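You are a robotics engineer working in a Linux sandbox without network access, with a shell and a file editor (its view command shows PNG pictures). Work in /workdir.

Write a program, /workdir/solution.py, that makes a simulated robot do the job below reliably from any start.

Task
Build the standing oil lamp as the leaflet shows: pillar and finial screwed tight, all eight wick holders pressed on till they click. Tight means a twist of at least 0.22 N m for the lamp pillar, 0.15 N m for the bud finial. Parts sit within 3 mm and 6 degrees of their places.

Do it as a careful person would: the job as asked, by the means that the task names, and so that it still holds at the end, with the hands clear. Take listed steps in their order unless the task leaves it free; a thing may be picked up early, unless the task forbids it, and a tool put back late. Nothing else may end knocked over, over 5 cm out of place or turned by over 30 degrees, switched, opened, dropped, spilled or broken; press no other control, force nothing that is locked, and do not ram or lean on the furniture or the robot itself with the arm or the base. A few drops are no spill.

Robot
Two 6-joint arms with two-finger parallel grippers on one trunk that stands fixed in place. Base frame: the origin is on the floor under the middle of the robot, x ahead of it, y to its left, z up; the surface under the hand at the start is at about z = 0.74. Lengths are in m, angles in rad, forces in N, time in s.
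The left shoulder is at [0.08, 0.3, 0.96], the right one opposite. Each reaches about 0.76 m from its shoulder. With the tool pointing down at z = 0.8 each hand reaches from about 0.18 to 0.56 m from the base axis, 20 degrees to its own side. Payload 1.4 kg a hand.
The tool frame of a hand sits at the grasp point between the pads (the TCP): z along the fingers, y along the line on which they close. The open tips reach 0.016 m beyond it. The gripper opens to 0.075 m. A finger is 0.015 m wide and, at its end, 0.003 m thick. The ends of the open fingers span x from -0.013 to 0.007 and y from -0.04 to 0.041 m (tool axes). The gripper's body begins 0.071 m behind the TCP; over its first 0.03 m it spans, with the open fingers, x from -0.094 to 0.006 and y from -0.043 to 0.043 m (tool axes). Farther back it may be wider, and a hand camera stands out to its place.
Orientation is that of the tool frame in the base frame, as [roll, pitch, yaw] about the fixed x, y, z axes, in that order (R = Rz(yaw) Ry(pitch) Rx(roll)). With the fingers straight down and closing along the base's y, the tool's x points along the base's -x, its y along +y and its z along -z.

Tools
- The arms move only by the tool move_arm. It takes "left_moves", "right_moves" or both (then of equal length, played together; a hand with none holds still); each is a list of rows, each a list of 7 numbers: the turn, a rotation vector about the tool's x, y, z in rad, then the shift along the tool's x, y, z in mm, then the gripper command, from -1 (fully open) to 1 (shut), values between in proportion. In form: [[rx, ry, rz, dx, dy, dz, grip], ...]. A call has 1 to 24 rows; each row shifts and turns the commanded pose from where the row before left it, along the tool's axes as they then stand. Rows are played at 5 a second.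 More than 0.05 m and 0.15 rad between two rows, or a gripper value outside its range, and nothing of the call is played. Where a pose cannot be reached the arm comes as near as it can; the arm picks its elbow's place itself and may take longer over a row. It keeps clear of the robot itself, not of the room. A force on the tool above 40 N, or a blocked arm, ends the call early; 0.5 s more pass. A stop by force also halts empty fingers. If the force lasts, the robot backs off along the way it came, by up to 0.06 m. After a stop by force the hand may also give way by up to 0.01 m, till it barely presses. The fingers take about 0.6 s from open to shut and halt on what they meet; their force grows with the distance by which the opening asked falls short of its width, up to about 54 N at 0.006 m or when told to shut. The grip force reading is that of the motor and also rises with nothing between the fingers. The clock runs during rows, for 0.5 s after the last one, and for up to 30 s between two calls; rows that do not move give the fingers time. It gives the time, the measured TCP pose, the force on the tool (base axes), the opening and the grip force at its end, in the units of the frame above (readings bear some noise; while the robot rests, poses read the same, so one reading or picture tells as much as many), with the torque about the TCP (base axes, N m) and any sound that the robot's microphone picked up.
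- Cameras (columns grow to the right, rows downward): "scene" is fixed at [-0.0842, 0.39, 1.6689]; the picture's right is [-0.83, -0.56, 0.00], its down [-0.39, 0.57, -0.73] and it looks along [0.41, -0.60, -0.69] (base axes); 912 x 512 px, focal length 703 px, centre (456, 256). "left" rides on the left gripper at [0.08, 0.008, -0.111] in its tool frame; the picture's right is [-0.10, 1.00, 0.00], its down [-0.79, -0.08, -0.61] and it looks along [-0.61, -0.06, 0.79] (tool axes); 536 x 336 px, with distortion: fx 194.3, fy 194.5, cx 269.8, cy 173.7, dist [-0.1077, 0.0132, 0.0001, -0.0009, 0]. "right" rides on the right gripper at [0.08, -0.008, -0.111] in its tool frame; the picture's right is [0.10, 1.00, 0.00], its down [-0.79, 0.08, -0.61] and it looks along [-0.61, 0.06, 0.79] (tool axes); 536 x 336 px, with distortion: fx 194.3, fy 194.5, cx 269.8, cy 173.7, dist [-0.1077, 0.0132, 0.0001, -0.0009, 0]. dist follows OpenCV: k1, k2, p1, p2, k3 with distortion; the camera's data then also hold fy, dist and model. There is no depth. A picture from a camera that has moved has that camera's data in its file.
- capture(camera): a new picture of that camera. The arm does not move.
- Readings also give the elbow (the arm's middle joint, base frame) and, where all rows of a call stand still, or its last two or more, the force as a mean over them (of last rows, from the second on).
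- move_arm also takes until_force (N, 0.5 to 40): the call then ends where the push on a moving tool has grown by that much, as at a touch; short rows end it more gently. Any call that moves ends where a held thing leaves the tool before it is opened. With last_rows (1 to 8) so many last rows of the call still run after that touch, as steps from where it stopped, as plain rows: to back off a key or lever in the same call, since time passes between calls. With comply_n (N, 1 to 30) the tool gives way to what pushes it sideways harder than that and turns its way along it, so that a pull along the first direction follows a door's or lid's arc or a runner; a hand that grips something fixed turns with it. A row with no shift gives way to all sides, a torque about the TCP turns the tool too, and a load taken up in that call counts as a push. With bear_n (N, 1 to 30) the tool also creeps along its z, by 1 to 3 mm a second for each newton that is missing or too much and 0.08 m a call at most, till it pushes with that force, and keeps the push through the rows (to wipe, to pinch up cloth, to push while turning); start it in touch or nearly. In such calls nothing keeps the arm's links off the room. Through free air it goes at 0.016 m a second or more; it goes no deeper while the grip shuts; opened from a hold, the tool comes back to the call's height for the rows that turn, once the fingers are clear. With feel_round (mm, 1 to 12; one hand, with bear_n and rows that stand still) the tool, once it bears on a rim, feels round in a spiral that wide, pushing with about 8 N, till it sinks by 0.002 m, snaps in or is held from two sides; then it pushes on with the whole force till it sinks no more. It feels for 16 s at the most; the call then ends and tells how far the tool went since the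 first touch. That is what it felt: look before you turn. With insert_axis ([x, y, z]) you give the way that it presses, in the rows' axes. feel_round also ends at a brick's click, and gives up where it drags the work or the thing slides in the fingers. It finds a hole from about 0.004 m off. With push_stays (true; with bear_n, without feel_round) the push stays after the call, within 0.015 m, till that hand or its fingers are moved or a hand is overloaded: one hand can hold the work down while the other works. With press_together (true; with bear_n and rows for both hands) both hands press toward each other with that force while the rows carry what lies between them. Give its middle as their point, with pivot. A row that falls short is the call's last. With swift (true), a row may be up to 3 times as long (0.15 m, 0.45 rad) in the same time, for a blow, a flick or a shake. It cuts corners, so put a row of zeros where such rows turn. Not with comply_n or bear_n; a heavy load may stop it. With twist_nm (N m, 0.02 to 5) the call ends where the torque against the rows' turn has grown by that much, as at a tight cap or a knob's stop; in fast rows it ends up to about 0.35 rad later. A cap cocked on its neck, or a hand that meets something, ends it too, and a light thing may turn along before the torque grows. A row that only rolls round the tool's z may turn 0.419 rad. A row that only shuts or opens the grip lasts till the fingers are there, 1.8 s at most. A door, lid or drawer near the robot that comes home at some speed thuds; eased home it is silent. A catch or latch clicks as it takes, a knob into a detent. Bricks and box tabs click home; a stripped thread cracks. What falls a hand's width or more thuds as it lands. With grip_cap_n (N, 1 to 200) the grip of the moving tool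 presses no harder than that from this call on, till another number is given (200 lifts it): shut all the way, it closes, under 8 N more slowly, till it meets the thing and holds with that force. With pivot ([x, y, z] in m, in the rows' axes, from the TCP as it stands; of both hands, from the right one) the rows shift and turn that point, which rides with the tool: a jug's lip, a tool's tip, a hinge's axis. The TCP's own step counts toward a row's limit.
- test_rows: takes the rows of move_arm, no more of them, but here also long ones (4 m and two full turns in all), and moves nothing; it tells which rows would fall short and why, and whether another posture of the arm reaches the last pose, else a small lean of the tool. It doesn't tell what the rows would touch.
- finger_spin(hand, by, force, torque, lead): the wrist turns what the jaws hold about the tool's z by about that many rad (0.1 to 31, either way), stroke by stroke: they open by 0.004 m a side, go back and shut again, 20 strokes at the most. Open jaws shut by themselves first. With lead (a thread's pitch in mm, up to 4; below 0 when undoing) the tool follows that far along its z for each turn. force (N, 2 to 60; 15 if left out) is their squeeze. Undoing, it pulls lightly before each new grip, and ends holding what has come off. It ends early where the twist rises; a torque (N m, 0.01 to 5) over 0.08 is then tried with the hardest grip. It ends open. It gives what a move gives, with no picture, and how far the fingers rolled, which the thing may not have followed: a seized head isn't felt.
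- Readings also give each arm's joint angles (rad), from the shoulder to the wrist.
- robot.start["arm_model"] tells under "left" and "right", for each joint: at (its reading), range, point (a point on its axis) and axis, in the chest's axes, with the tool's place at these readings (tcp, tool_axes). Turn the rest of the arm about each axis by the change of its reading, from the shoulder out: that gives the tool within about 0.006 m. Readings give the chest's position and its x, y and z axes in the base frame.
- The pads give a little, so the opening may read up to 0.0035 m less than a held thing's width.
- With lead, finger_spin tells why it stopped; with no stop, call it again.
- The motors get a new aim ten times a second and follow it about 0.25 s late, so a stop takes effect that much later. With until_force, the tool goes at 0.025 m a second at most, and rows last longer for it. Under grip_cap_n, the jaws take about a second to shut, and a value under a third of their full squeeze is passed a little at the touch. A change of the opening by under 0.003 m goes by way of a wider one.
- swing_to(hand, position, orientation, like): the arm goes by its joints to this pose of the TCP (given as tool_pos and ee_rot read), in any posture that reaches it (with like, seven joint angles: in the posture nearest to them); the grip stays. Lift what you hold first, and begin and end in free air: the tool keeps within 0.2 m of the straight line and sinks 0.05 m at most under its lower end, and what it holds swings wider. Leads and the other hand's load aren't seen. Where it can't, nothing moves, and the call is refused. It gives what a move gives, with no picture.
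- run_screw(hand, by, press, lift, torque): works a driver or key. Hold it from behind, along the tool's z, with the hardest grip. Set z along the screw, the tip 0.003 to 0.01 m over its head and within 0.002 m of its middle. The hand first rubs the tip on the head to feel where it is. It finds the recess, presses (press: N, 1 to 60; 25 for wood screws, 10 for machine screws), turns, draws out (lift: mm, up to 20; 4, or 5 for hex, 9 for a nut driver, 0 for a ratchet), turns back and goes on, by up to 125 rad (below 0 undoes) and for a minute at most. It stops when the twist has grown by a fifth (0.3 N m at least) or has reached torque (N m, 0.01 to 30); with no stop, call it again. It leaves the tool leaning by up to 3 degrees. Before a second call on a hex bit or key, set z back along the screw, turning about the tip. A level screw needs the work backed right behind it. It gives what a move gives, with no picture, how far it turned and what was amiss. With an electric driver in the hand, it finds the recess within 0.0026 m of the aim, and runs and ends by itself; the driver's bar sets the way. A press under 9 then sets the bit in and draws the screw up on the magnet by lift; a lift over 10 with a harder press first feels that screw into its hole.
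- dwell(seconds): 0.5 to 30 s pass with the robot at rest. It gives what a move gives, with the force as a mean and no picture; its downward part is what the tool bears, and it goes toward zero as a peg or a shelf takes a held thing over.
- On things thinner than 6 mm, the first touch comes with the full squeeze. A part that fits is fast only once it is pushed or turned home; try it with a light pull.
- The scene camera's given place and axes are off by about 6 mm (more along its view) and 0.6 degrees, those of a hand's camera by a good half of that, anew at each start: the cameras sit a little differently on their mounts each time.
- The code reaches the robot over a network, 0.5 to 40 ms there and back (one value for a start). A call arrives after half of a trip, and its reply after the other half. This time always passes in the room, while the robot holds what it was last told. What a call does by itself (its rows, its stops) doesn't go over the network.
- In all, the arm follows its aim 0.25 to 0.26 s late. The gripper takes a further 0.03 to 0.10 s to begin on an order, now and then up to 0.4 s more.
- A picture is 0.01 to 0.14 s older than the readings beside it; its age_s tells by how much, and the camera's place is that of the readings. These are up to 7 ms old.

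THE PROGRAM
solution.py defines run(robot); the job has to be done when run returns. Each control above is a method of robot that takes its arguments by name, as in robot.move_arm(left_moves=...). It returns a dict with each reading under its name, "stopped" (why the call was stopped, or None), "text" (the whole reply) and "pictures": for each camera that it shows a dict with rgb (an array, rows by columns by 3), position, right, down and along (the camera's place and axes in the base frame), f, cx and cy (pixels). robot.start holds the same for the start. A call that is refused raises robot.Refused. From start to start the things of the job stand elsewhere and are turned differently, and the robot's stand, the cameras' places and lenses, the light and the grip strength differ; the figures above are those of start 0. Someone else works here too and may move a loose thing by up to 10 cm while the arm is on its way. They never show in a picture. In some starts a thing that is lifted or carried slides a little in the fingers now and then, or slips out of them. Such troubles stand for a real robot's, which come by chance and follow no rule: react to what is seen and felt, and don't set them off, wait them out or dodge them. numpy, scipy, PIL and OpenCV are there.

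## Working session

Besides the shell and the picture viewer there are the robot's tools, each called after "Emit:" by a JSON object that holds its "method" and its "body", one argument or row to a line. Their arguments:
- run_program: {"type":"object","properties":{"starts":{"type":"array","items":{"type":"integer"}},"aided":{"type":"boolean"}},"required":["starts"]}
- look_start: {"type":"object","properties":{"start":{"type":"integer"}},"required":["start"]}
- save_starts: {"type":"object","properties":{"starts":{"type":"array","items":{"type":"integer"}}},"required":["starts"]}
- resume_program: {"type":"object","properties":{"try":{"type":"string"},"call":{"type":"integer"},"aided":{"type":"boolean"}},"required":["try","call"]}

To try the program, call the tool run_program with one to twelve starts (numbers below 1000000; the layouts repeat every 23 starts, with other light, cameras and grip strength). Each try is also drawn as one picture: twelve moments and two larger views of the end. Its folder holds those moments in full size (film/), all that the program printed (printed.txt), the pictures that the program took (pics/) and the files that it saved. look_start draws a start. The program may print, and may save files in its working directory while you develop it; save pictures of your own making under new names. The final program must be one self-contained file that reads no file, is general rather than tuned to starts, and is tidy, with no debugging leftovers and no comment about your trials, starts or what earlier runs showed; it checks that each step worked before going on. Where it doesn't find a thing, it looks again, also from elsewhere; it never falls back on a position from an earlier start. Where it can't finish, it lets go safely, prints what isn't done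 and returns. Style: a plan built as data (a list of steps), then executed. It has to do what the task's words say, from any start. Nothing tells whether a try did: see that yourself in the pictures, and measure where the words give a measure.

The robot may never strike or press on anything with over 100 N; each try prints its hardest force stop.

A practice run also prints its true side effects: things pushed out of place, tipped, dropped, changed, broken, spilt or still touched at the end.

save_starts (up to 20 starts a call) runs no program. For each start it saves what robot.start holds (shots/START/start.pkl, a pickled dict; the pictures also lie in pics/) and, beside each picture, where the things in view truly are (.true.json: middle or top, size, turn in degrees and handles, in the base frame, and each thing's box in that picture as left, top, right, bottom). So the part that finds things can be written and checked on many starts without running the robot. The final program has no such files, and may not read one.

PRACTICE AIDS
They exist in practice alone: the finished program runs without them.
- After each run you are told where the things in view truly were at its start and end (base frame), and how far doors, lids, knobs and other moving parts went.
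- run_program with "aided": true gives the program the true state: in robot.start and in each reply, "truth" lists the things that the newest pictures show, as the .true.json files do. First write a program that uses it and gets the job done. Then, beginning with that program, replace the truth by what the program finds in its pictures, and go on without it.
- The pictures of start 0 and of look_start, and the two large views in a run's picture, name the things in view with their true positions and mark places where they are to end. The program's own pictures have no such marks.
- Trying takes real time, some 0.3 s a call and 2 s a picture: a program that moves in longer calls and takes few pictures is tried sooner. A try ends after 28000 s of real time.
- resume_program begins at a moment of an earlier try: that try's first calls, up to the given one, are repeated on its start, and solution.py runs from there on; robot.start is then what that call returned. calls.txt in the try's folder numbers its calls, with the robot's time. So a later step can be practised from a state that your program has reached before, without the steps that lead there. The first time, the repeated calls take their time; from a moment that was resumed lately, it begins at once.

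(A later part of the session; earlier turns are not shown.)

```bash
cd /workdir; cat src/d_hand.py src/g_plan.py src/h_scene.py
```

```text
from c_room import *


# ---------------------------------------------------------------- moving a hand

class Trouble(Exception):
    """A step did not go as meant."""


class Hand:
    """One arm, moved by true poses of its tool.

    Slack and offset are what the last picture added to the arm's model. The aim runs ahead of the tool by the lead,
    against sag, and the command runs ahead of the aim by each joint's drag, against friction. The robot does not
    tell its command, so that is reckoned from the rows, and checked by where free moves end.
    """

    OPEN = 0.075
    # for each joint: how far friction holds it back, and how far it yields to a N m
    LAG = np.array([0.05, 0.15, 0.06, 0.36, 0.3, 0.36]) * DEG
    YIELD = np.array([0.13, 0.13, 0.15, 1.0, 1.2, 1.2]) * DEG
    TOUCH = 2.5

    def __init__(self, robot, side):
        self.robot, self.side, self.reply = robot, side, robot.start
        self.model = ArmModel(robot.start, side)
        self.command, self.grip = self.model.read(robot.start), -1.0
        self.lead, self.slack, self.offset = np.zeros(6), np.zeros(6), np.eye(4)
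        self.aim, self.drag, self.checks = self.command, np.zeros(6), 0
        self.load, self.failures, self.clicked, self.resting = None, [], False, False

    @property
    def read(self):
        return self.model.read(self.reply)

    @property
    def q(self):
        return self.model.solve(self.read)[0]

    @property
    def tool(self):
        return self.offset @ self.model.correction(self.q, self.slack) @ self.read

    @property
    def gap(self):
        return self.reply[self.side + "_finger_gap"]

    @property
    def borne(self):
        return self.reply[self.side + "_wrist_force"][2]

    @property
    def twist(self):
        return self.reply[self.side + "_wrist_torque"][2]

    def as_read(self, tool):
        """The pose that the arm reads when its tool truly stands at this one."""
        q = self.model.postures(tool)[0]
        for _ in range(2):
            read = inverse(self.offset @ self.model.correction(q, self.slack)) @ tool
            q = self.model.solve(read)[0]
        return read

    def rows_to(self, aim, step=0.04):
        """Rows for a straight line to a pose as read, as far as it can be reached, rounded as the robot takes them."""
        start, rows = self.aim, []
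        change = inverse(start) @ aim
        count = int(max(length(change[:3, 3]) / step, length(rotvec(change)) / 0.12)) + 1
        for k in range(1, count + 1):
            before, self.aim = self.aim, between(start, aim, k / count)
            q = self.model.solve(np.array([before, self.aim]))[0]
            self.drag = np.clip(self.drag + 10 * (q[1] - q[0]), -self.LAG, self.LAG)
            change = inverse(self.command) @ self.model.forward(self.model.within(q[1] + self.drag, 0.3 * DEG))[0]
            turn, shift = np.round(rotvec(change) / DEG, 2) * DEG, np.round(change[:3, 3] / MM, 1)
            self.command = self.command @ pose(shift * MM, rot(turn))
            rows.append([*turn.tolist(), *shift.tolist(), self.grip])
        return rows

    def still(self, count):
        return [[0.0] * 6 + [self.grip]] * count

    def send(self, rows):
        self.reply = self.robot.move_arm(**{self.side + "_moves": rows})
        self.clicked |= "snap" in str(self.reply.get("heard"))

    def rest(self):
        """Wait till the arm has come to rest."""
        for _ in range(8):
            before = self.read
            self.send(self.still(1))
            if length(self.read[:3, 3] - before[:3, 3]) < 0.5 * MM:
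                break

    def play(self, rows):
        """Play rows. It is trouble if they are cut short, or if the load has left the fingers."""
        for first in range(0, len(rows), 24):
            try:
                self.send(rows[first:first + 24])
                cause = self.reply["stopped"] or next((key for key in self.reply if "out of reach" in key), None)
            except self.robot.Refused as refusal:
                cause = str(refusal)
            if cause:
                self.rest()
                self.aim = self.command = self.read
                self.lead[:] = self.drag[:] = self.checks = 0
            if self.load and self.gap < 0.5 * self.load.shape.grip_width:
                name, self.load = self.load.shape.name, None
                raise Trouble(f"the {name} slipped out of the fingers")
            if cause:
                raise Trouble(cause)

    def go(self, *tools, leads=None):
        """Go through true poses, in straight lines, with the present lead or with one for each pose."""
        rows = []
        for tool, lead in zip(tools, leads or [self.lead] * len(tools)):
            read, self.lead = self.as_read(tool), lead.copy()
            rows += self.rows_to(pose(read[:3, 3] + lead[3:], rot(lead[:3]) @ read[:3, :3]), 0.012)
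        self.play(rows and rows + self.still(1))

    def travel(self, space, tool):
        """Go to a true pose: straight out into free air, round what is in the way, and straight in."""
        leaving, entering = space.way_out(self.tool), space.way_out(tool)[::-1]
        way = space.route(*self.model.postures(np.array([leaving[-1], entering[0]]))[0])
        if way is None:
            raise Trouble("no free way")
        self.go(*leaving[1:])
        self.lead, self.slack, self.offset, rows = np.zeros(6), np.zeros(6), np.eye(4), []
        for first, last, room in zip(way[0], way[0][1:], way[1]):
            for q in space.line(first, last, float(np.clip(2 * room, 0.015, 0.06)))[1:]:
                rows += self.rows_to(self.model.forward(q)[0])
            rows += self.still(1)
        self.play(rows)
        if not self.load and self.model.margin(self.q) > 15 * DEG and length((self.read - self.aim)[:3, 3]) < 0.012:
            self.checks = min(self.checks + 1, 9)
            self.command = shifted(self.command, (self.read - self.aim)[:3, 3] / (self.checks + 1))
        if len(entering) > 1:
            self.settle(entering[0], 2 * MM)
            self.go(*entering[1:])

    def miss(self, tool):
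        now = self.tool
        return np.r_[rotvec(tool @ inverse(now)), tool[:3, 3] - now[:3, 3]]

    def above(self, tool):
        return self.tool[2, 3] - tool[2, 3]

    def learn(self, tool):
        """Lead the aim by what the soft joints fall short of this pose."""
        miss = self.miss(tool)
        self.lead += 0.6 * np.r_[miss[:3] * (abs(miss[:3]) > 0.6 * DEG), miss[3:]]
        self.lead = np.clip(self.lead, *np.outer((-1, 1), np.repeat((4 * DEG, 0.02), 3)))

    def settle(self, tool, tolerance=0.8 * MM):
        for _ in range(5):
            self.go(tool)
            miss = self.miss(tool)
            if length(miss[3:] * (1, 1, 0.5)) < tolerance and length(miss[:3]) < 1.2 * DEG:
                break
            self.learn(tool)

    def press(self, force, shift=0.0):
        """From where the hand stands, push straight down with a force, and rub sideways by a shift."""
        q = self.q
        tool, points, axes = self.model.chain(q)
        torques = -force * np.cross(axes, tool[:3, 3] - points)[:, 2]
        self.play(self.rows_to(shifted(self.model.forward(q + self.YIELD * torques)[0], shift), 4 * MM) + self.still(1))

    def lower(self, tool, free, spots=(), beyond=0.0):
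        """Go straight down to a pose, or a little beyond it, till something bears the hand or a click is heard.

        Heights count from the pose. Under the height free, what is held may be guided by a rod; near the heights
        in spots a touch is likely. Returns the height at which the hand ends.
        """
        height, forces, touches, self.clicked, self.resting = self.above(tool), [], [], False, False
        for _ in range(80):
            if height <= -beyond or self.clicked or self.resting:
                break
            nearest = min((abs(height - spot) for spot in spots), default=1.0)
            height = max(height - np.clip(0.5 * nearest - MM, 1.5 * MM, 5 * MM), -beyond)
            self.go(raised(tool, height))
            forces.append(self.borne)
            idle = np.median(forces[:3])
            if self.borne > idle + self.TOUCH or self.above(tool) > height + 6 * MM:
                self.press(idle + 2 * self.TOUCH)
                height = self.above(tool)
                stalled = sum(abs(height - touch) < 0.7 * MM for touch in touches) >= 2
                self.resting = stalled or self.borne > idle + self.TOUCH
                touches.append(height)
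            elif height >= free:
                self.learn(raised(tool, height))
        return self.above(tool)

    def relax(self):
        """Stop pushing on what the hand touches."""
        self.go(self.tool)

    def open_to(self, gap):
        grip, self.load = float(np.clip(1 - 2 * gap / self.OPEN, -1, 1)), None
        if grip != self.grip:
            self.grip = grip
            self.play(self.still(2))

    def shut(self):
        self.grip = 1.0
        self.play(self.still(3))

    def picture(self):
        self.rest()
        return View(self.robot.capture(camera=self.side)["pictures"][self.side], self.model, self.reply)
from f_find import *
from scipy.sparse.csgraph import dijkstra


# ---------------------------------------------------------------- choosing grasps and ways

class Space:
    """What one arm can do among given obstacles, with a given opening and load."""

    FREE = 0.02

    def __init__(self, model, points, gap, load=None):
        self.model, self.points, self.gap, self.load = model, points, gap, load

    def room(self, q):
        room = np.where(self.model.margin(q) > DEG, own_clearance(self.model, q, self.gap), -1.0)
        free = room > -0.01
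        room[free] = np.minimum(room[free], clearance(self.model, q[free], self.gap, self.points, self.load))
        return room

    def room_at(self, tools):
        q, margin = self.model.postures(tools)
        return np.where(margin > DEG, self.room(q), -1.0)

    def cost(self, tools, lifts, close=np.zeros((0, 3)), least=MM):
        """How awkward tool poses are, with the lifts from them; inf where they cannot be done.

        The hand keeps at least least from the obstacles. The points in close are known better and need less room.
        """
        flat = tools.reshape(-1, 4, 4)
        postures = [self.model.postures(raised(flat, lift)) for lift in lifts]
        margin = np.min([margin for _, margin in postures], 0)
        cost = np.where(margin > 1.5 * DEG, 3 * np.exp(-np.maximum(margin, 0) / (6 * DEG)), np.inf)
        checks = [(lambda q: own_clearance(self.model, q, self.gap), 2 * MM, 2 * MM, 2 * MM),
                  (lambda q: clearance(self.model, q, self.gap, close), 0.3 * MM, 0.3 * MM, 1.5 * MM),
                  (lambda q: clearance(self.model, q, self.gap, self.points), least, MM, 4 * MM)]
        for check, needed, tight, scale in checks:
            room = np.full(len(flat), np.inf)
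            for q, _ in postures:
                alive = np.isfinite(cost) & (room > needed)
                room[alive] = np.minimum(room[alive], check(q[alive]))
            cost += np.where(room > needed, 4 * np.exp((tight - np.maximum(room, needed)) / scale), np.inf)
        return cost.reshape(tools.shape[:-2])

    def way_out(self, tool):
        """Poses on a way from this one into free air, in a few straight legs."""
        way, distances = [tool], np.arange(0, 0.16, 0.008)
        while len(way) < 4 and self.room_at(way[-1][None])[0] < self.FREE:
            tool, ends = way[-1], []
            back, inward = -tool[:3, 2], unit((self.model.base - tool[:3, 3]) * (1, 1, 0))
            for direction in (UP + back, UP, back, UP + inward, 0.3 * UP + inward, UP - inward):
                for swing in (0, 3, 7):
                    line = np.array([shifted(turn_about(tool[:3, 3], np.cross(UP, inward) * swing * distance) @ tool,
                                             unit(direction) * distance) for distance in distances])
                    room = self.room_at(line)
                    worst = np.minimum.accumulate(np.minimum(room, 0.005))
                    strain = 0.012 * np.exp(-np.maximum(self.model.postures(line)[1], 0) / (6 * DEG))
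                    worth = np.minimum(room, self.FREE + 0.002) + 6 * (worst - worst[0]) - strain
                    worth -= (0.04 + 0.01 * swing) * distances
                    ends.append((worth.max(), worth.argmax(), line[worth.argmax()]))
                    if worth.max() > self.FREE - 0.003:
                        break
            _, steps, end = max(ends, key=lambda end: end[0])
            if not steps:
                break
            way.append(end)
        return way

    def line(self, first, last, step):
        """Postures between two, so that no corner of the hand goes further than a step."""
        corners = apply_each(self.model.forward(np.linspace(first, last, 4))[0], hand_corners(self.gap))
        return np.linspace(first, last, int(length(np.diff(corners, axis=0)).sum(0).max() / step) + 2)

    def route(self, start, goal):
        """The postures at the corners of a free way, and the least room on it. None if there is no way."""
        tools = self.model.tools(np.linspace(start, goal, 5))[0]
        index, inward, up = grid(range(5), (-0.12, -0.05, 0, 0.05, 0.12, 0.2, 0.3), (0, 0.04, 0.09, 0.15, 0.24))
        shifts = unit((self.model.base - tools[index, :3, 3]) * (1, 1, 0)) * inward[:, None] + np.outer(up, UP)
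        vias = self.model.within(self.model.postures(shifted(tools[index], shifts))[0], 4 * DEG)
        vias, ends = vias[self.model.margin(vias) > 3 * DEG], np.array([start, goal])
        room = self.room(np.vstack([ends, vias]))
        for wanted in (self.FREE - 0.003, 0.009, 0.004):
            usable = np.r_[True, True, room[2:] > wanted + 0.003]
            nodes, needs = np.vstack([ends, vias])[usable], np.minimum(room[usable] - 0.001, wanted)
            places = self.model.forward(nodes)[0][:, :3, 3]
            costs = length(places[:, None] - places) + 0.05 * length(nodes[:, None] - nodes) + 0.03
            checked = {}
            while len(checked) < 400:
                total, before = dijkstra(costs, indices=0, return_predecessors=True)
                if not np.isfinite(total[1]):
                    break
                path = [1]
                while path[0]:
                    path.insert(0, before[path[0]])
                for a, b in zip(path, path[1:]):
                    if (a, b) not in checked:
                        checked[a, b] = self.room(self.line(nodes[a], nodes[b], 0.012)).min()
                    if checked[a, b] < min(needs[a], needs[b]):
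                        costs[a, b] = costs[b, a] = np.inf
                        break
                else:
                    return nodes[path], [checked[edge] for edge in zip(path, path[1:])]
        return None


class Grasps:
    """The ways to hold a part: tool poses in its frame, by kind (rows) and by turn about its axis (columns)."""

    SPINS = np.arange(0, 360, 12) * DEG

    def __init__(self, shape, upright=True, grip=None):
        height, self.width = grip or (shape.grip_height, shape.grip_width)
        if upright:
            heights = (height, 0.09, 0.112) if shape is PILLAR and not grip else (height,)
            higher = heights[-1] + np.array((0.0, 0.003) if shape is HOLDER else (0.004, 0.008))
            firm = grid(heights, np.arange(-25, 81 if grip or shape is PILLAR else 51, 5), [0.009], [0.0])
            stretched = grid(higher, np.arange(48, 63, 2), (0.009, 0.012), [0.0])
            cramped = grid([height + 0.001], np.arange(-20, 41, 10), [0.009], (-0.003, 0.003))
            level, tilt, depth, aside = np.hstack([firm, stretched, cramped])
            self.firm = np.arange(len(tilt)) < len(firm[0])
            self.cost = ((tilt - 20) / 40) ** 2 + 20 * (level - height) + 3 * ~self.firm + 200 * (depth - 0.009)
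        else:
            height, self.width = (0.021, 0.0236) if shape is PILLAR else (min(height, shape.height / 2), self.width)
            level, tilt, depth, aside = grid((height, height + 0.003), np.arange(-180, 180, 5), (0.009, 0.012, 0.0145), [0.0])
            self.firm, self.cost = np.zeros(len(tilt), bool), 200 * (depth - 0.009) + 2 * (level > height)
        kinds = tool_turns(0 * tilt, tilt * DEG)
        self.kinds = shifted(kinds, np.c_[aside, 0 * aside, level] - kinds[:, :3, 2] * depth[:, None])
        lean = (tilt - np.clip(tilt, -25, 45)) * DEG * (not upright)
        self.leans = shifted(turns(1, lean), np.outer(abs(np.sin(lean)) * shape.base_radius, UP))
        tips_at = np.arctan2(shape.base_radius, 0.4 * min(shape.height, 0.07))
        self.lean_cost = np.where(abs(lean) < 0.8 * tips_at, 5 * (lean / tips_at) ** 2, np.inf)

    def tools(self, frame, leaning=False):
        """Tool poses on a part at a pose. Leaning, a part that lay is set down on its rim as nearly upright as may be."""
        return frame @ turns(2, self.SPINS) @ (self.leans @ self.kinds if leaning else self.kinds)[:, None]
from g_plan import *


# ---------------------------------------------------------------- keeping track of the work

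class Scene:
    """The hands, the bench and the parts, as last seen."""

    PARKED = np.array([-50, -25, 115, 70, 90, 0]) * DEG
    # bearing toward the other arm, reach, height, yaw and tilt of the tool
    TOUR = np.array([(-10, 0.22, 0.98, 50, 5), (-45, 0.24, 0.99, 20, 22), (-35, 0.26, 0.93, -35, 8),
                     (-15, 0.29, 1.02, 0, 30), (0, 0.29, 0.93, -55, 12), (15, 0.22, 0.99, -20, 18),
                     (25, 0.32, 0.95, 40, 25), (50, 0.33, 0.98, 0, 32), (42, 0.30, 1.0, -45, 20),
                     (30, 0.30, 0.93, 0, -8)])

    def __init__(self, robot):
        self.hands = [Hand(robot, side) for side in ("right", "left")]
        self.map, self.bench, self.tours, self.surveyed = TableMap(), None, 0, False
        self.lamp, self.loose, self.strays, self.doubted = [], [], [], None
        self.unused = [*SHAPES, *[HOLDER] * 7]

    def others(self, *without):
        return [thing for thing in self.lamp + self.loose + self.strays if thing not in without]

    def nearest(self, point):
        return min(self.hands, key=lambda hand: length(point - hand.model.base))

    def space(self, hand, gap=None, without=()):
        """The room that a hand has while the other one is parked: as it is, or empty and open by a gap."""
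        other = self.hands[self.hands[0] is hand].model
        tool, skeleton = other.tools(self.PARKED)
        limbs = np.linspace(np.vstack([other.base - 0.08 * UP, skeleton[:-1]]), skeleton, 8).reshape(-1, 1, 3)
        clouds = [apply(tool, hand_corners(Hand.OPEN)), (limbs + grid_of(0.04, 0.04)).reshape(-1, 3)]
        clouds += [thing.points for thing in self.others(*without)] + ([self.bench.points] if self.bench else [])
        return Space(hand.model, np.vstack(clouds), gap or hand.gap, None if gap else hand.load)

    def travel(self, hand, tool):
        self.park(self.hands[self.hands[0] is hand])
        hand.travel(self.space(hand), tool)

    def park(self, hand):
        if abs(hand.q - self.PARKED).max() > 8 * DEG:
            hand.travel(self.space(hand), hand.model.tools(self.PARKED)[0])

    def look(self, hand):
        view = hand.picture()
        if self.bench:
            self.map.register(view)
            hand.slack, hand.offset = view.slack, np.eye(4)
        if hand.load:
            hand.load.frame = view.tool @ hand.load.in_hand
        return view

    def tour(self):
        """Views of the whole table, each time from somewhat different places."""
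        views, change = [], (0, 1, -1)[self.tours % 3] * np.array([8, 0.03, -0.02, 10, 4])
        bearing, reach, height, yaw, tilt = (self.TOUR + change).T
        self.tours += 1
        for hand in self.hands:
            model = hand.model
            places = model.base * (1, 1, 0) + apply_each(turns(2, model.mirror * bearing * DEG),
                                                         np.c_[reach, 0 * reach, height][:, None])[:, 0]
            tools = shifted(tool_turns(model.mirror * (bearing + yaw) * DEG, tilt * DEG), places)
            for tool in tools[self.space(hand, Hand.OPEN).room_at(tools) > Space.FREE]:
                self.travel(hand, tool)
                hand.open_to(Hand.OPEN)
                views.append(self.look(hand))
            self.park(hand)
            views.append(self.look(hand))
        return views

    def survey(self):
        """Find the lamp and all parts that are not yet on it. A doubted part of the lamp may be among them."""
        for hand in self.hands:
            self.park(hand)
        for attempt in range(3):
            views = self.tour()
            if not self.bench:
                if self.map.calibrate(views) < 300:
                    continue
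                self.bench = Bench(views)
            for end in apply(self.bench.board, [(0, -0.07, 0), (0, 0.07, 0)]) if attempt else ():
                views += self.examine(self.nearest(end), end, 0.04)
            finder = Finder(self.bench, views)
            if self.lamp:
                self.follow_lamp(finder)
            self.loose, self.strays = finder.find(self.unused + [part.shape for part in self.lamp if part is self.doubted])
            if len(self.loose) > len(self.unused):
                self.lamp.remove(self.doubted)
                self.unused.append(self.doubted.shape)
            if len(self.loose) == len(self.unused):
                break
        if not self.bench:
            raise Trouble("the table cannot be made out")
        self.doubted, self.surveyed = None, True

    def follow_lamp(self, finder):
        chosen = finder.best_views(self.lamp[0].middle)
        for reach in (0.1, 0.03, 0.008):
            shifts = grid_of(reach, reach / 5)
            gain = sum(finder.score(part.shape, part.frame, chosen, shifts)[0] for part in self.lamp)
            for part in self.lamp:
                part.frame = shifted(part.frame, shifts[gain.argmax()])
        self.fit_lamp([finder.views[k] for k in chosen[:4]], 5 * MM)
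        for part in self.lamp:
            finder.explain(part)

    def viewpoints(self, hand, point, radius):
        """Two poses from which a place is seen well, from directions far apart."""
        spin, tilt, distance = grid(np.arange(-90, 91, 15), np.arange(-15, 56, 10), (0.06, 0.1, 0.15, 0.21))
        tools = tool_turns(heading(point - hand.model.base) + spin * DEG, tilt * DEG)
        ahead = np.c_[np.full(len(spin), 0.012 + 0.55 * radius), 0 * spin, distance + 0.3 * radius]
        tools = shifted(tools, point - apply_each(tools, ahead[:, None])[:, 0])
        space = self.space(hand)
        free = hand.model.postures(tools)[1] > 6 * DEG
        free[free] = space.room_at(tools[free]) > Space.FREE + 0.002
        tools = tools[free]
        if not len(tools):
            raise Trouble("no place to look from")
        eyes = (tools @ hand.model.mount)[:, :3, 3]
        blockers = thin(space.points[length(space.points - point) > radius + 0.012], 0.01)
        cost = length(eyes - point) + 0.2 * (segment_distance(blockers, point, eyes[:, None]).min(1) < 0.012)
        cost += 0.5 * behind_trunk(eyes, point - (radius, 0, 0.01))
        ways = unit(eyes - point)
        apart = np.minimum(np.arccos(np.clip(ways @ ways.T, -1, 1)), 45 * DEG)
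        q = hand.model.postures(tools)[0]
        effort = length(q - q[:, None]) + 0.3 * length(q - hand.q)[:, None]
        pair = np.unravel_index(np.argmin(cost + cost[:, None] - 0.25 * apart + 0.03 * effort), apart.shape)
        return tools[list(pair)]

    def examine(self, hand, point, radius):
        views = []
        for tool in self.viewpoints(hand, point, radius):
            self.travel(hand, tool)
            views.append(self.look(hand))
        return views

    def inspect(self, hand, thing):
        """Look closely at a loose thing and, unless all has just been surveyed, at what stands round it."""
        views = self.examine(hand, thing.middle, thing.shape.radius)
        self.fit_loose(thing, views, (5 * MM, 5 * MM, 0.3 * MM), search=True)
        finder = Finder(self.bench, views)
        if finder.shows(thing) < 0.4:
            raise Trouble(f"the {thing.shape.name} is not where it was")
        if self.surveyed:
            return
        if any(finder.shows(other) < -0.5 for other in self.others() if length(other.position - thing.position) < 0.15):
            raise Trouble("things are not where they were")
        for other in self.others():
            finder.explain(other)
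        for radius, point in finder.spots():
            if radius > 5 * MM and length(point - thing.position) < 0.12 and finder.filled(point + 0.009 * UP):
                raise Trouble("something stands where nothing stood")

    def fit_loose(self, thing, views, shift, search=False):
        beaks = thing.shape.beaks
        angles = range(0, 360 // beaks, 8) if beaks else [0] if thing.upright else (0, -10, 10)
        starts = spins(thing, angles if search else [0])
        return fit([thing], views, 0.1 * UP * (beaks > 0 or not thing.upright), shift, self.others(thing), starts,
                   6 if search else 4)

    def fit_held(self, hand, view):
        """Refit a held part. The picture does not tell how far off it is; if it has slid, it did so up or down."""
        thing, across = hand.load, view.tool[:3, 1]
        thing.frame = view.tool @ thing.in_hand
        before, ray = thing.middle, unit(thing.middle - view.eye)
        flat = np.eye(3) - np.outer(ray, ray)
        turn = np.column_stack([0.3 * across, 0.15 * np.cross(across, UP), 3 * (thing.shape.beaks > 0) * thing.frame[:3, 2]]) * DEG
        slides = np.r_[0, 4 * MM, -np.arange(4 * MM, max(thing.shape.height - thing.shape.grip_height, 0.013), 4 * MM)]
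        large = max(2 * thing.shape.radius, thing.shape.height) > 0.08
        lead, starts = 0.04 if large else 0.12, [pose(UP * slide) for slide in slides]
        share = fit([thing], [view], turn, 0.3 * MM * flat, self.lamp, starts, 5, lead)
        moved = flat @ (thing.middle - before)
        slide = moved[2] / flat[2, 2]
        slide -= np.clip(slide, *np.array([-1.3, 1.3]) * MM / np.sqrt(flat[2, 2]))
        thing.frame = shifted(thing.frame, before + moved + slide * ray[2] * ray - thing.middle)
        if thing.shape is not HOLDER:
            swung = Thing(thing.shape, thing.frame)
            starts = [turn_about(apply(view.tool, 0.009 * UP), across * angle * DEG) for angle in (0, -7, 7, -14, 14)]
            if fit([swung], [view], turn * (12, 1, 1), 0.3 * MM * flat, self.lamp, starts, 5) > share + lead:
                thing.frame = swung.frame
        thing.in_hand = inverse(view.tool) @ thing.frame

    def part(self, shape):
        return next(part for part in self.lamp if part.shape is shape)

    def on_dish(self, dish):
        """A dish on the lamp with the holders on it."""
        return [dish] + [part for part in self.lamp if part.shape is HOLDER
                         and abs(part.position[2] - dish.position[2]) < 0.01]

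    def fit_lamp(self, views, doubt=2 * MM, held=()):
        """Refit the lamp's place and the turn of its dishes, and fit each view to the lamp in return."""
        others = [*self.loose, *held]
        share = fit(self.lamp, views, (0, 0, 0), (doubt, doubt, 0), others, reach=5)
        self.fit_dishes(views, others)
        for view in views:
            seen = [Thing(part.shape, part.frame) for part in self.lamp]
            fit(seen, [view], (0.15 * DEG, 0.15 * DEG, 0), np.full(3, 0.3 * MM), others, reach=3)
            view.offset = self.lamp[0].frame @ inverse(seen[0].frame)
        return share

    def fit_dishes(self, views, others):
        for dish in (part for part in self.lamp if part.shape.beaks):
            group, yaw = self.on_dish(dish), dish.yaw
            seen = [Thing(part.shape, part.frame) for part in group]
            fit(seen, views, 0.1 * UP, np.full(3, MM), others + [part for part in self.lamp if part not in group],
                spins(dish, sorted(range(-15, 16, 3), key=abs)))
            for part in group:
                part.frame = turn_about(dish.position, UP * (seen[0].yaw - yaw)) @ part.frame
```

```bash
cd /workdir; cat dev/tracer.py; cat dev/four.py dev/mv.sh; ls runs/031_start20 runs/031_start20/* | head -60
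```

```text
"""Development wrapper: logs, checkpoints, overlays."""
import sys,pickle,time,os,io,traceback,functools
sys.path.insert(0,'/workdir/src')
import i_build as B
from i_build import *
import f_find,h_scene,d_hand
np.set_printoptions(precision=1,suppress=True,linewidth=200)
LOG=None; R=None; DEPTH=[0]; T0=time.time()
def log(*a):
    if LOG: print('%4d %4.0f'%(R.n,time.time()-T0),' '*DEPTH[0]+' '.join(str(x) for x in a),file=LOG,flush=True)
def fmt(x):
    if isinstance(x,Thing): return '%s@%s/%.0f'%(x.shape.name[:6],np.round(x.position*1e3,1),x.yaw/DEG)
    if isinstance(x,Shape): return x.name[:6]
    if isinstance(x,Hand): return x.side[0].upper()
    if isinstance(x,Move): return 'Move(%s %s %s c%.1f tilt%.0f)'%('final' if x.final else 'brush' if x.end is None else 'relay',fmt(x.hand),fmt(x.thing),x.cost,np.arccos(-x.grasp[2,2])/DEG)
    if isinstance(x,np.ndarray) and x.shape==(4,4): return 'T%s/t%.0f'%(np.round(x[:3,3]*1e3,1),np.arccos(min(1,abs(x[2,2])))/DEG)
    if isinstance(x,(float,np.floating)): return '%.4g'%x
    if isinstance(x,View): return 'v%s'%getattr(x,'n','?')
    if isinstance(x,(list,tuple)): return '['+' '.join(fmt(y) for y in x[:4])+(' ..' if len(x)>4 else '')+']'
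    if isinstance(x,np.ndarray): return str(np.round(x,3)) if x.size<5 else 'arr'
    if isinstance(x,(bool,int,str,type(None))): return str(x)
    return '.'
def wrap_(cls,name,before=True,extra=None):
    f=getattr(cls,name)
    @functools.wraps(f)
    def g(self,*a,**k):
        head='%s(%s)'%(name,' '.join(map(fmt,a)))
        if before: log(head)
        DEPTH[0]+=1
        try: r=f(self,*a,**k)
        finally: DEPTH[0]-=1
        if extra or not before: log(head if not before else '/'+name,'->',fmt(r),extra(self,r,*a) if extra else '')
        return r
    setattr(cls,name,g)
class Robot:
    def __init__(s,r,n=0): s.r,s.start,s.n,s.truth,s.Refused=r,r.start,n,r.start.get('truth'),r.Refused; s.M=open('moves.txt','w')
    def __getattr__(s,k):
        f=getattr(s.r,k)
        def g(**a):
            s.n+=1; r=f(**a); s.truth=r.get('truth',s.truth)
            if k=='move_arm':
                side=next(iter(a))[:-6]
                print(s.n,side[0],len(a[side+'_moves']),np.array(r[side+'_tool_pos'])*1e3,'F',r[side+'_wrist_force'],'T',r[side+'_wrist_torque'],'g%.1f'%(1e3*r[side+'_finger_gap']),r['stopped'] or '',r.get('heard',''),file=s.M,flush=True)
                if r['stopped'] or r.get('heard'): log('!!',r['stopped'],r.get('heard'))
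            return r
        return g
def overlay(view,things,name):
    im=cv2.resize(np.uint8(view.rgb[...,::-1]),None,fx=2,fy=2,interpolation=cv2.INTER_CUBIC)
    for t in things:
        if not view.inside(view.project(t.points)).any(): continue
        p=view.project(apply(t.frame,t.shape.outline(view,t.frame)[0]))
        for u,v in np.int32(p*2+1): im[min(v,671),min(u,1071)]=(255,0,255) if t.in_hand is None else (0,0,255)
    cv2.imwrite(name,im,[cv2.IMWRITE_JPEG_QUALITY,88])
class P(pickle.Pickler):
    def persistent_id(s,o): return o.name if isinstance(o,Shape) else 'robot' if isinstance(o,Robot) else None
class U(pickle.Unpickler):
    def persistent_load(s,i): return R if i=='robot' else next(x for x in SHAPES if x.name==i)
def save(o,f):
    with open(f,'wb') as h: P(h).dump(o)
def load(f): return U(open(f,'rb')).load()
def small(v):
    w=View.__new__(View); w.__dict__={k:x for k,x in v.__dict__.items() if k not in('edges','hand')}; w.rgb=np.uint8(v.rgb); return w
def instrument():
    for n in 'survey inspect pick put_down fetch turn_dish let_go release start_thread follow_lamp'.split(): wrap_(Builder,n)
    for n in 'next_move stroke'.split(): wrap_(Builder,n,False)
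    wrap_(Builder,'beak_offset',False,lambda s,r:'%.1f deg; truth %s'%(r/DEG,[(x['name'][:5],x['yaw']) for x in R.truth or [] if 'beaked' in x['name']]))
    wrap_(Builder,'check_seat'); wrap_(Builder,'approach')
    wrap_(Hand,'travel',False,lambda s,r,sp,t:'miss %s'%(s.miss(t)/np.repeat((DEG,MM),3)))
    wrap_(Hand,'settle',False,lambda s,r,t,*a:'miss %s'%(s.miss(t)/np.repeat((DEG,MM),3)))
    wrap_(Hand,'lower',False,lambda s,r,t,*a:'miss %s F%s %s'%(s.miss(t)/np.repeat((DEG,MM),3),s.reply[s.side+'_wrist_force'],'CLICK' if s.clicked else ''))
    wrap_(Hand,'press',False,lambda s,r,*f:'%s F%s'%(np.array(s.reply[s.side+'_tool_pos'])*1e3,s.reply[s.side+'_wrist_force']))
    play=Hand.play; J=open('joints.txt','w')
    def play_(s,rows):
        try: play(s,rows)
        finally: print(R.n,len(rows),*np.round(np.r_[s.model.solve(s.aim)[0],s.drag,s.model.solve(s.command)[0]-s.q]/DEG,3),*np.round(s.lead[3:]*1e3,1),file=J,flush=True)
    Hand.play=play_
    wrap_(Hand,'shut',False,lambda s,r:'gap %.1f'%(s.gap*1e3))
    pic=Hand.picture
    def picture(s):
        v=pic(s); v.n=R.n; return v
    Hand.picture=picture
    wrap_(Builder,'look',False,lambda s,v,h:'slack%s'%(v.slack/DEG*10))
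    F=f_find.fit
    def fit_(things,views,*a,**k):
        old=things[0].frame; m=things[0].middle; r=F(things,views,*a,**k)
        if len(things)==1 or things[0].shape.beaks or a[0][0]==0: log('fit',fmt(things[0]),len(things),fmt(views),'share %.2f'%r,'d',(things[0].middle-m)*1e3,'r',rotvec(things[0].frame@inverse(old))/DEG); return r
    h_scene.fit=B.fit=fit_
    def shot(name):
        f=getattr(Builder,name)
        def g(s,*a,**k):
            pre=[(t.shape,t.frame,t.in_hand) for t in s.others()+[h.load for h in s.hands if h.load]]
            r=f(s,*a,**k); views=[x for x in a if isinstance(x,(View,list))][0]; views=views if isinstance(views,list) else [views]
            things=s.others()+[h.load for h in s.hands if h.load]
            for v in views:
                overlay(v,things,'ov/%d.jpg'%v.n); save((small(v),pre,[(t.shape,t.frame,t.in_hand) for t in things],R.truth),'ov/%d.pkl'%v.n)
            return r
        setattr(Builder,name,g)
    for n in('fit_loose','fit_held','fit_lamp'): shot(n)
    wrap_(Builder,'look_at_lamp',False,lambda s,v,h:'off %s'%((apply(v.offset,s.lamp[-1].middle)-s.lamp[-1].middle)*1e3))
def run(robot,resume=None,last=99,attempts=1):
    global LOG,R
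    LOG=open('log.txt','w'); R=Robot(robot); os.makedirs('ov',exist_ok=True); instrument(); first=0
    if resume:
        first,R.n,b=load(resume)
        for h in b.hands: h.__dict__.setdefault('failures',[]); h.__dict__.setdefault('checks',0)
        b.__dict__.setdefault('surveyed',False)
    else: b=Builder(R)
    for k,(name,action,*args) in enumerate(PLAN[:last]):
        if k<first: continue
        if k: save((k,R.n,b),'ck%d.pkl'%k)
        log('=====',k,name); save(R.truth,'truth%d.pkl'%k)
        for attempt in range(attempts):
            try:
                if attempt: b.let_go(); b.survey()
                getattr(b,action.__name__)(*args); break
            except Trouble as e:
                log('TROUBLE',e); print(k,name,'TROUBLE',e,'call',R.n); save((k,R.n,b),'fail.pkl')
            except Exception:
                log(traceback.format_exc()); print(traceback.format_exc()[-900:]); return
        else: return
    save((last,R.n,b),'ck%d.pkl'%min(last,len(PLAN))); save(R.truth,'truth_end.pkl'); print('done',R.n,'calls %.0f s'%(time.time()-T0))
import sys,cv2,numpy as np
ims=[]
for a in sys.argv[1:]:
    r,n=a.split(':'); im=cv2.resize(cv2.imread('/workdir/runs/%s/ov/%s.jpg'%(r,n)),None,fx=.66,fy=.66,interpolation=cv2.INTER_AREA); cv2.putText(im,a,(3,14),0,.5,(0,0,255)); ims.append(im)
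if len(ims)%2: ims.append(0*ims[0])
cv2.imwrite('/workdir/view/t.png',np.vstack([np.hstack(ims[i:i+2]) for i in range(0,len(ims),2)]))
#!/bin/bash
# usage: mv.sh RUN first last  -> compact moves
awk -v a=$2 -v b=$3 '$1>=a && $1<=b' runs/$1/moves.txt | sed 's/\[//g;s/\]//g;s/,//g' | awk '{printf "%s r%s z%s F %s %s %s T %s %s %s %s%s", $1,$3,$6,$8,$9,$10,$12,$13,$14,$15,(NR%2?" | ":"\n")}'; echo
runs/031_start20/calls.txt
runs/031_start20/ck1.pkl
runs/031_start20/ck10.pkl
runs/031_start20/ck11.pkl
runs/031_start20/ck12.pkl
runs/031_start20/ck13.pkl
runs/031_start20/ck14.pkl
runs/031_start20/ck15.pkl
runs/031_start20/ck16.pkl
runs/031_start20/ck17.pkl
runs/031_start20/ck2.pkl
runs/031_start20/ck3.pkl
runs/031_start20/ck4.pkl
runs/031_start20/ck5.pkl
runs/031_start20/ck6.pkl
runs/031_start20/ck7.pkl
runs/031_start20/ck8.pkl
runs/031_start20/ck9.pkl
runs/031_start20/fail.pkl
runs/031_start20/film.png
runs/031_start20/joints.txt
runs/031_start20/log.txt
runs/031_start20/moves.txt
runs/031_start20/printed.txt
runs/031_start20/solution.py
runs/031_start20/truth0.pkl
runs/031_start20/truth1.pkl
runs/031_start20/truth10.pkl
runs/031_start20/truth11.pkl
runs/031_start20/truth12.pkl
runs/031_start20/truth13.pkl
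runs/031_start20/truth14.pkl
runs/031_start20/truth15.pkl
runs/031_start20/truth16.pkl
runs/031_start20/truth17.pkl
runs/031_start20/truth2.pkl
runs/031_start20/truth3.pkl
runs/031_start20/truth4.pkl
runs/031_start20/truth5.pkl
runs/031_start20/truth6.pkl
runs/031_start20/truth7.pkl
runs/031_start20/truth8.pkl
runs/031_start20/truth9.pkl

runs/031_start20:
calls.txt
ck1.pkl
ck10.pkl
ck11.pkl
ck12.pkl
ck13.pkl
ck14.pkl
ck15.pkl
ck16.pkl
ck17.pkl
ck2.pkl
ck3.pkl
ck4.pkl
ck5.pkl
ck6.pkl
```

```bash
cd /workdir; awk '$1>=1340 && $1<=1405' runs/031_start20/log.txt | cut -c1-220; dev/mv.sh 031_start20 1385 1402; awk '$1>=1385 && $1<=1402' runs/031_start20/joints.txt; ls runs/031_start20/ov | sort -n | tail -12 | tr '\n' ' '
```

```text
1340 2239  settle(T[488.7   2.2 987.9]/t40 0.0015) -> None miss [-0.1 -0.  -0.6 -0.2  0.2 -2.4]
1348 2244  lower(T[488.7   2.2 963.9]/t40 0) -> -0.001986 miss [ 0.1 -0.2 -0.3 -0.  -0.1  2. ] F[3.7, 1.3, 0.1] 
1350 2245  settle(T[488.7   2.2 963.9]/t40 0.0015) -> None miss [ 0.1 -0.3 -0.1  0.3  0.7  1.6]
1351 2248  shut() -> None gap 13.1
1352 2250  release(R)
1357 2257   look(R) -> v1357 slack[-0.3 -0.7 -0.2  1.2  0.5  0.8]
1357 2257   fit foot@[516.5  17.6 740. ]/0 16 [v1357] share 0.65 d [ 0.1 -0.2 -0. ] r [0. 0. 0.]
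1357 2257   fit five-b@[517.2  18.2 883.1]/-9 6 [v1357] share 0.71 d [ 0.7  0.6 -0.9] r [-0.   0.  -0.2]
1357 2257   fit three-@[517.1  17.7 939.8]/87 4 [v1357] share 0.61 d [ 0.6  0.1 -0.2] r [-0.   0.  -0.3]
1357 2257  look_at_lamp(R) -> v1357 off [-0.4 -0.1  0.2]
1359 2263  travel(. T[ 193.9 -455.2 1021. ]/t23) -> None miss [-0.6 -0.3  0.4 -0.3 -1.8  2.6]
1361 2266  travel(. T[ 514.3   19.9 1011.2]/t35) -> None miss [-0.8 -1.  -0.1  1.7 -1.5  7.8]
1363 2267  look(L) -> v1363 slack[0. 0. 0. 0. 0. 0.]
1365 2271  travel(. T[ 496.7   12.9 1009.2]/t45) -> None miss [-1.1 -1.7  0.4  2.4 -0.8  9.7]
1368 2273  look(L) -> v1368 slack[-0.9  0.6  0.8  1.5  0.7 -0.5]
1368 2273  fit foot@[517.3  18.4 740. ]/0 16 [v1363 v1368] share 0.55 d [ 0.9  0.8 -0. ] r [-0. -0.  0.]
1368 2274  fit five-b@[518.2  18.  882.5]/-9 6 [v1363 v1368] share 0.75 d [ 0.9 -0.3 -1.5] r [0. 0. 0.]
1368 2274  fit three-@[517.6  19.3 939.7]/88 4 [v1363 v1368] share 0.62 d [ 0.3  0.9 -0.2] r [-0.  0.  1.]
1368 2274 beak_offset() -> -0.01801 -1.0 deg; truth [('five-', -64.0), ('three', 178.0)]
1368 2274 ===== 17 screw the finial tight
1368 2274 start_thread(finial 0.228)
1368 2274  fetch(finial .)
1368 2275   next_move([finial@[ 756.2 -122.   740. ]/0] [R L] .) -> Move(relay R finial@[ 756.2 -122.   740. ]/0 c8.6 tilt58) 
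1368 2275   inspect(R finial@[ 756.2 -122.   740. ]/0)
1370 2282    travel(. T[ 182.5  448.2 1015.3]/t20) -> None miss [ 0.3 -0.5 -0.2  1.3  1.5  2.1]
1372 2286    travel(. T[ 703.3 -173.8  839.5]/t55) -> None miss [ 0.4 -1.9  0.4  5.2  0.6 10.2]
1374 2287    look(R) -> v1374 slack[ 1.2 -0.5 -0.5 -0.4 -1.  -0.3]
1375 2289    travel(. T[ 714.9 -121.5  816.6]/t55) -> None miss [ 0.5 -1.3 -0.8  3.4  0.1  8.8]
1378 2291    look(R) -> v1378 slack[ 0.1 -0.7 -0.7 -0.7  0.1 -0.1]
1378 2291    fit finial@[ 754.  -122.4  739.7]/0 1 [v1374 v1378] share 0.91 d [-2.3 -0.4 -0.3] r [ 0. -0.  0.]
1378 2294   next_move([finial@[ 754.  -122.4  739.7]/0] [R] .) -> Move(relay R finial@[ 754.  -122.4  739.7]/0 c8.2 tilt58) 
1378 2294   pick(Move(relay R finial@[ 754.  -122.4  739.7]/0 c8.2 tilt58))
1383 2298     settle(T[ 724.3 -129.7  814.4]/t58 0.002) -> None miss [-0.1 -0.1  0.2 -0.9 -0.5 -2. ]
1384 2298    travel(. T[ 746.5 -124.   807.5]/t58) -> None miss [ 0.1 -0.2  0.1 -1.1 -0.   1.7]
1387 2300    look(R) -> v1387 slack[-1.1  0.1  0.2  0.4  1.6 -0.7]
1387 2300    fit finial@[ 754.3 -123.2  739.6]/0 1 [v1387] share 0.84 d [ 0.3 -0.9 -0.1] r [0. 0. 0.]
1389 2301    settle(T[ 746.8 -124.8  801.4]/t58 0.0015) -> None miss [ 0.2  0.1  0.1 -0.6 -0.4 -2.4]
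1397 2306    lower(T[ 746.8 -124.8  777.4]/t58 0) -> 0.001208 miss [ 0.   0.3 -0.  -1.4 -1.4 -1.2] F[-4.3, -1.9, 1.8] 
1399 2308    settle(T[ 746.8 -124.8  777.4]/t58 0.0015) -> None miss [-0.   0.2  0.  -0.3 -0.  -0.7]
1400 2309    shut() -> None gap 0.1
1401 2310 TROUBLE the fingers did not close on the part
1401 2310 let_go()
1385 r1 z803. F 5.0 1.3 -1.9 T 0.01 -0.03 -0.03 g35.8 | 1386 r1 z802.9 F 5.8 1.1 -1.5 T 0.04 0.02 -0.02 g35.8
1388 r2 z803.2 F 0.7 0.4 0.4 T 0.0 0.02 -0.01 g35.8 | 1389 r2 z801.9 F 2.8 0.6 -0.7 T 0.02 0.07 -0.07 g35.8
1390 r2 z799.1 F -2.0 -0.6 1.7 T 0.02 0.04 -0.02 g35.8 | 1391 r2 z793.3 F -1.2 -0.1 1.0 T 0.02 0.04 -0.05 g35.8
1392 r2 z787. F -4.6 0.8 0.6 T -0.02 0.04 -0.02 g35.8 | 1393 r2 z782.9 F -0.5 -0.2 1.2 T 0.0 0.06 0.01 g35.8
1394 r2 z777.9 F -5.3 -1.4 1.6 T 0.05 0.06 -0.05 g35.8 | 1395 r2 z776.3 F 1.2 -0.5 1.5 T 0.0 0.03 -0.01 g35.8
1396 r2 z773.5 F -5.2 -1.4 2.2 T 0.0 0.02 -0.02 g35.8 | 1397 r2 z776.7 F -4.3 -1.9 1.8 T -0.01 0.04 0.03 g35.8
1398 r2 z777. F -0.4 -0.5 0.4 T -0.02 0.07 0.02 g35.8 | 1399 r2 z776.2 F 2.7 0.8 0.2 T -0.03 0.06 -0.05 g35.8
1400 r3 z790.1 F 1.3 1.6 3.2 T -0.02 0.01 -0.05 g0.1 | 1401 r2 z780.3 F -3.7 -1.6 0.8 T 0.0 -0.05 -0.02 g36.0
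1402 r2 z779.4 F 2.7 0.8 -0.1 T -0.02 -0.03 0.0 g46.0 | 
1388 2 13.781 80.809 29.78 12.778 92.476 1.965 0.05 0.15 0.06 -0.36 -0.3 -0.144 0.023 -0.605 1.857 -1.755 -0.419 -0.164 1.3 1.0 3.6
1389 2 13.739 80.338 31.245 11.784 92.441 1.942 -0.05 -0.15 0.06 -0.36 -0.3 -0.36 -0.093 -0.93 2.148 -2.081 -0.492 -0.391 0.5 0.4 1.4
1390 2 13.741 80.616 31.28 11.471 92.442 1.943 -0.038 0.15 0.06 -0.36 -0.29 -0.354 0.006 0.128 0.325 -0.668 -0.401 -0.381 0.5 0.4 1.4
1391 2 13.774 81.116 31.719 10.533 92.471 1.961 0.05 0.15 0.06 -0.36 -0.006 -0.168 0.022 0.122 0.381 -0.598 -0.191 -0.194 0.2 0.6 0.1
1392 2 13.752 81.594 32.095 9.678 92.452 1.949 -0.05 0.15 0.06 -0.36 -0.197 -0.294 0.041 -0.153 1.114 -1.399 -0.207 -0.303 -0.1 0.3 -0.8
1393 2 13.805 82.301 31.821 9.247 92.497 1.978 0.05 0.15 -0.06 -0.36 0.253 0.002 0.013 0.086 0.565 -0.982 0.07 -0.041 -0.1 0.8 -0.9
1394 2 13.758 82.689 31.91 8.769 92.457 1.952 -0.05 0.15 0.06 -0.36 -0.144 -0.26 0.083 -0.086 0.974 -1.381 -0.11 -0.253 -0.2 0.3 -1.6
1395 2 13.833 83.05 31.436 8.885 92.52 1.993 0.05 0.15 -0.06 0.36 0.3 0.153 0.126 0.435 -0.176 -0.377 0.332 0.18 -0.1 1.1 -1.1
1396 2 13.822 83.891 29.947 9.532 92.51 1.987 -0.05 0.15 -0.06 0.36 0.208 0.093 0.074 0.368 -0.312 -0.353 0.133 0.068 0.9 1.2 -0.7
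1397 2 13.87 84.283 28.876 10.213 92.55 2.013 0.05 0.15 -0.06 0.36 0.3 0.355 0.098 -0.022 0.546 -0.238 0.353 0.385 1.4 1.9 0.6
1398 2 13.811 83.58 30.488 9.302 92.501 1.981 -0.05 -0.15 0.06 -0.36 -0.188 0.033 -0.007 -0.746 1.786 -1.667 -0.236 0.003 0.6 1.0 -0.1
1399 2 13.797 83.09 31.707 8.572 92.489 1.973 -0.05 -0.15 0.06 -0.36 -0.3 -0.047 0.041 -0.568 1.497 -1.602 -0.191 -0.063 -0.2 0.7 -1.1
1400 3 13.797 83.09 31.707 8.572 92.489 1.973 -0.05 -0.15 0.06 -0.36 -0.3 -0.047 0.107 -0.821 2.712 0.887 -0.021 -0.047 -0.2 0.7 -1.1
1401 2 13.797 83.09 31.707 8.572 92.489 1.973 -0.05 -0.15 0.06 -0.36 -0.3 -0.047 0.009 -0.213 0.807 0.0 -0.071 -0.075 -0.2 0.7 -1.1
1402 2 13.797 83.09 31.707 8.572 92.489 1.973 -0.05 -0.15 0.06 -0.36 -0.3 -0.047 -0.039 -0.056 0.443 -0.025 -0.121 -0.052 -0.2 0.7 -1.1
1570.jpg 1570.pkl 1574.jpg 1574.pkl 1578.jpg 1578.pkl 1589.jpg 1589.pkl 1593.jpg 1593.pkl 1602.jpg 1602.pkl 
```

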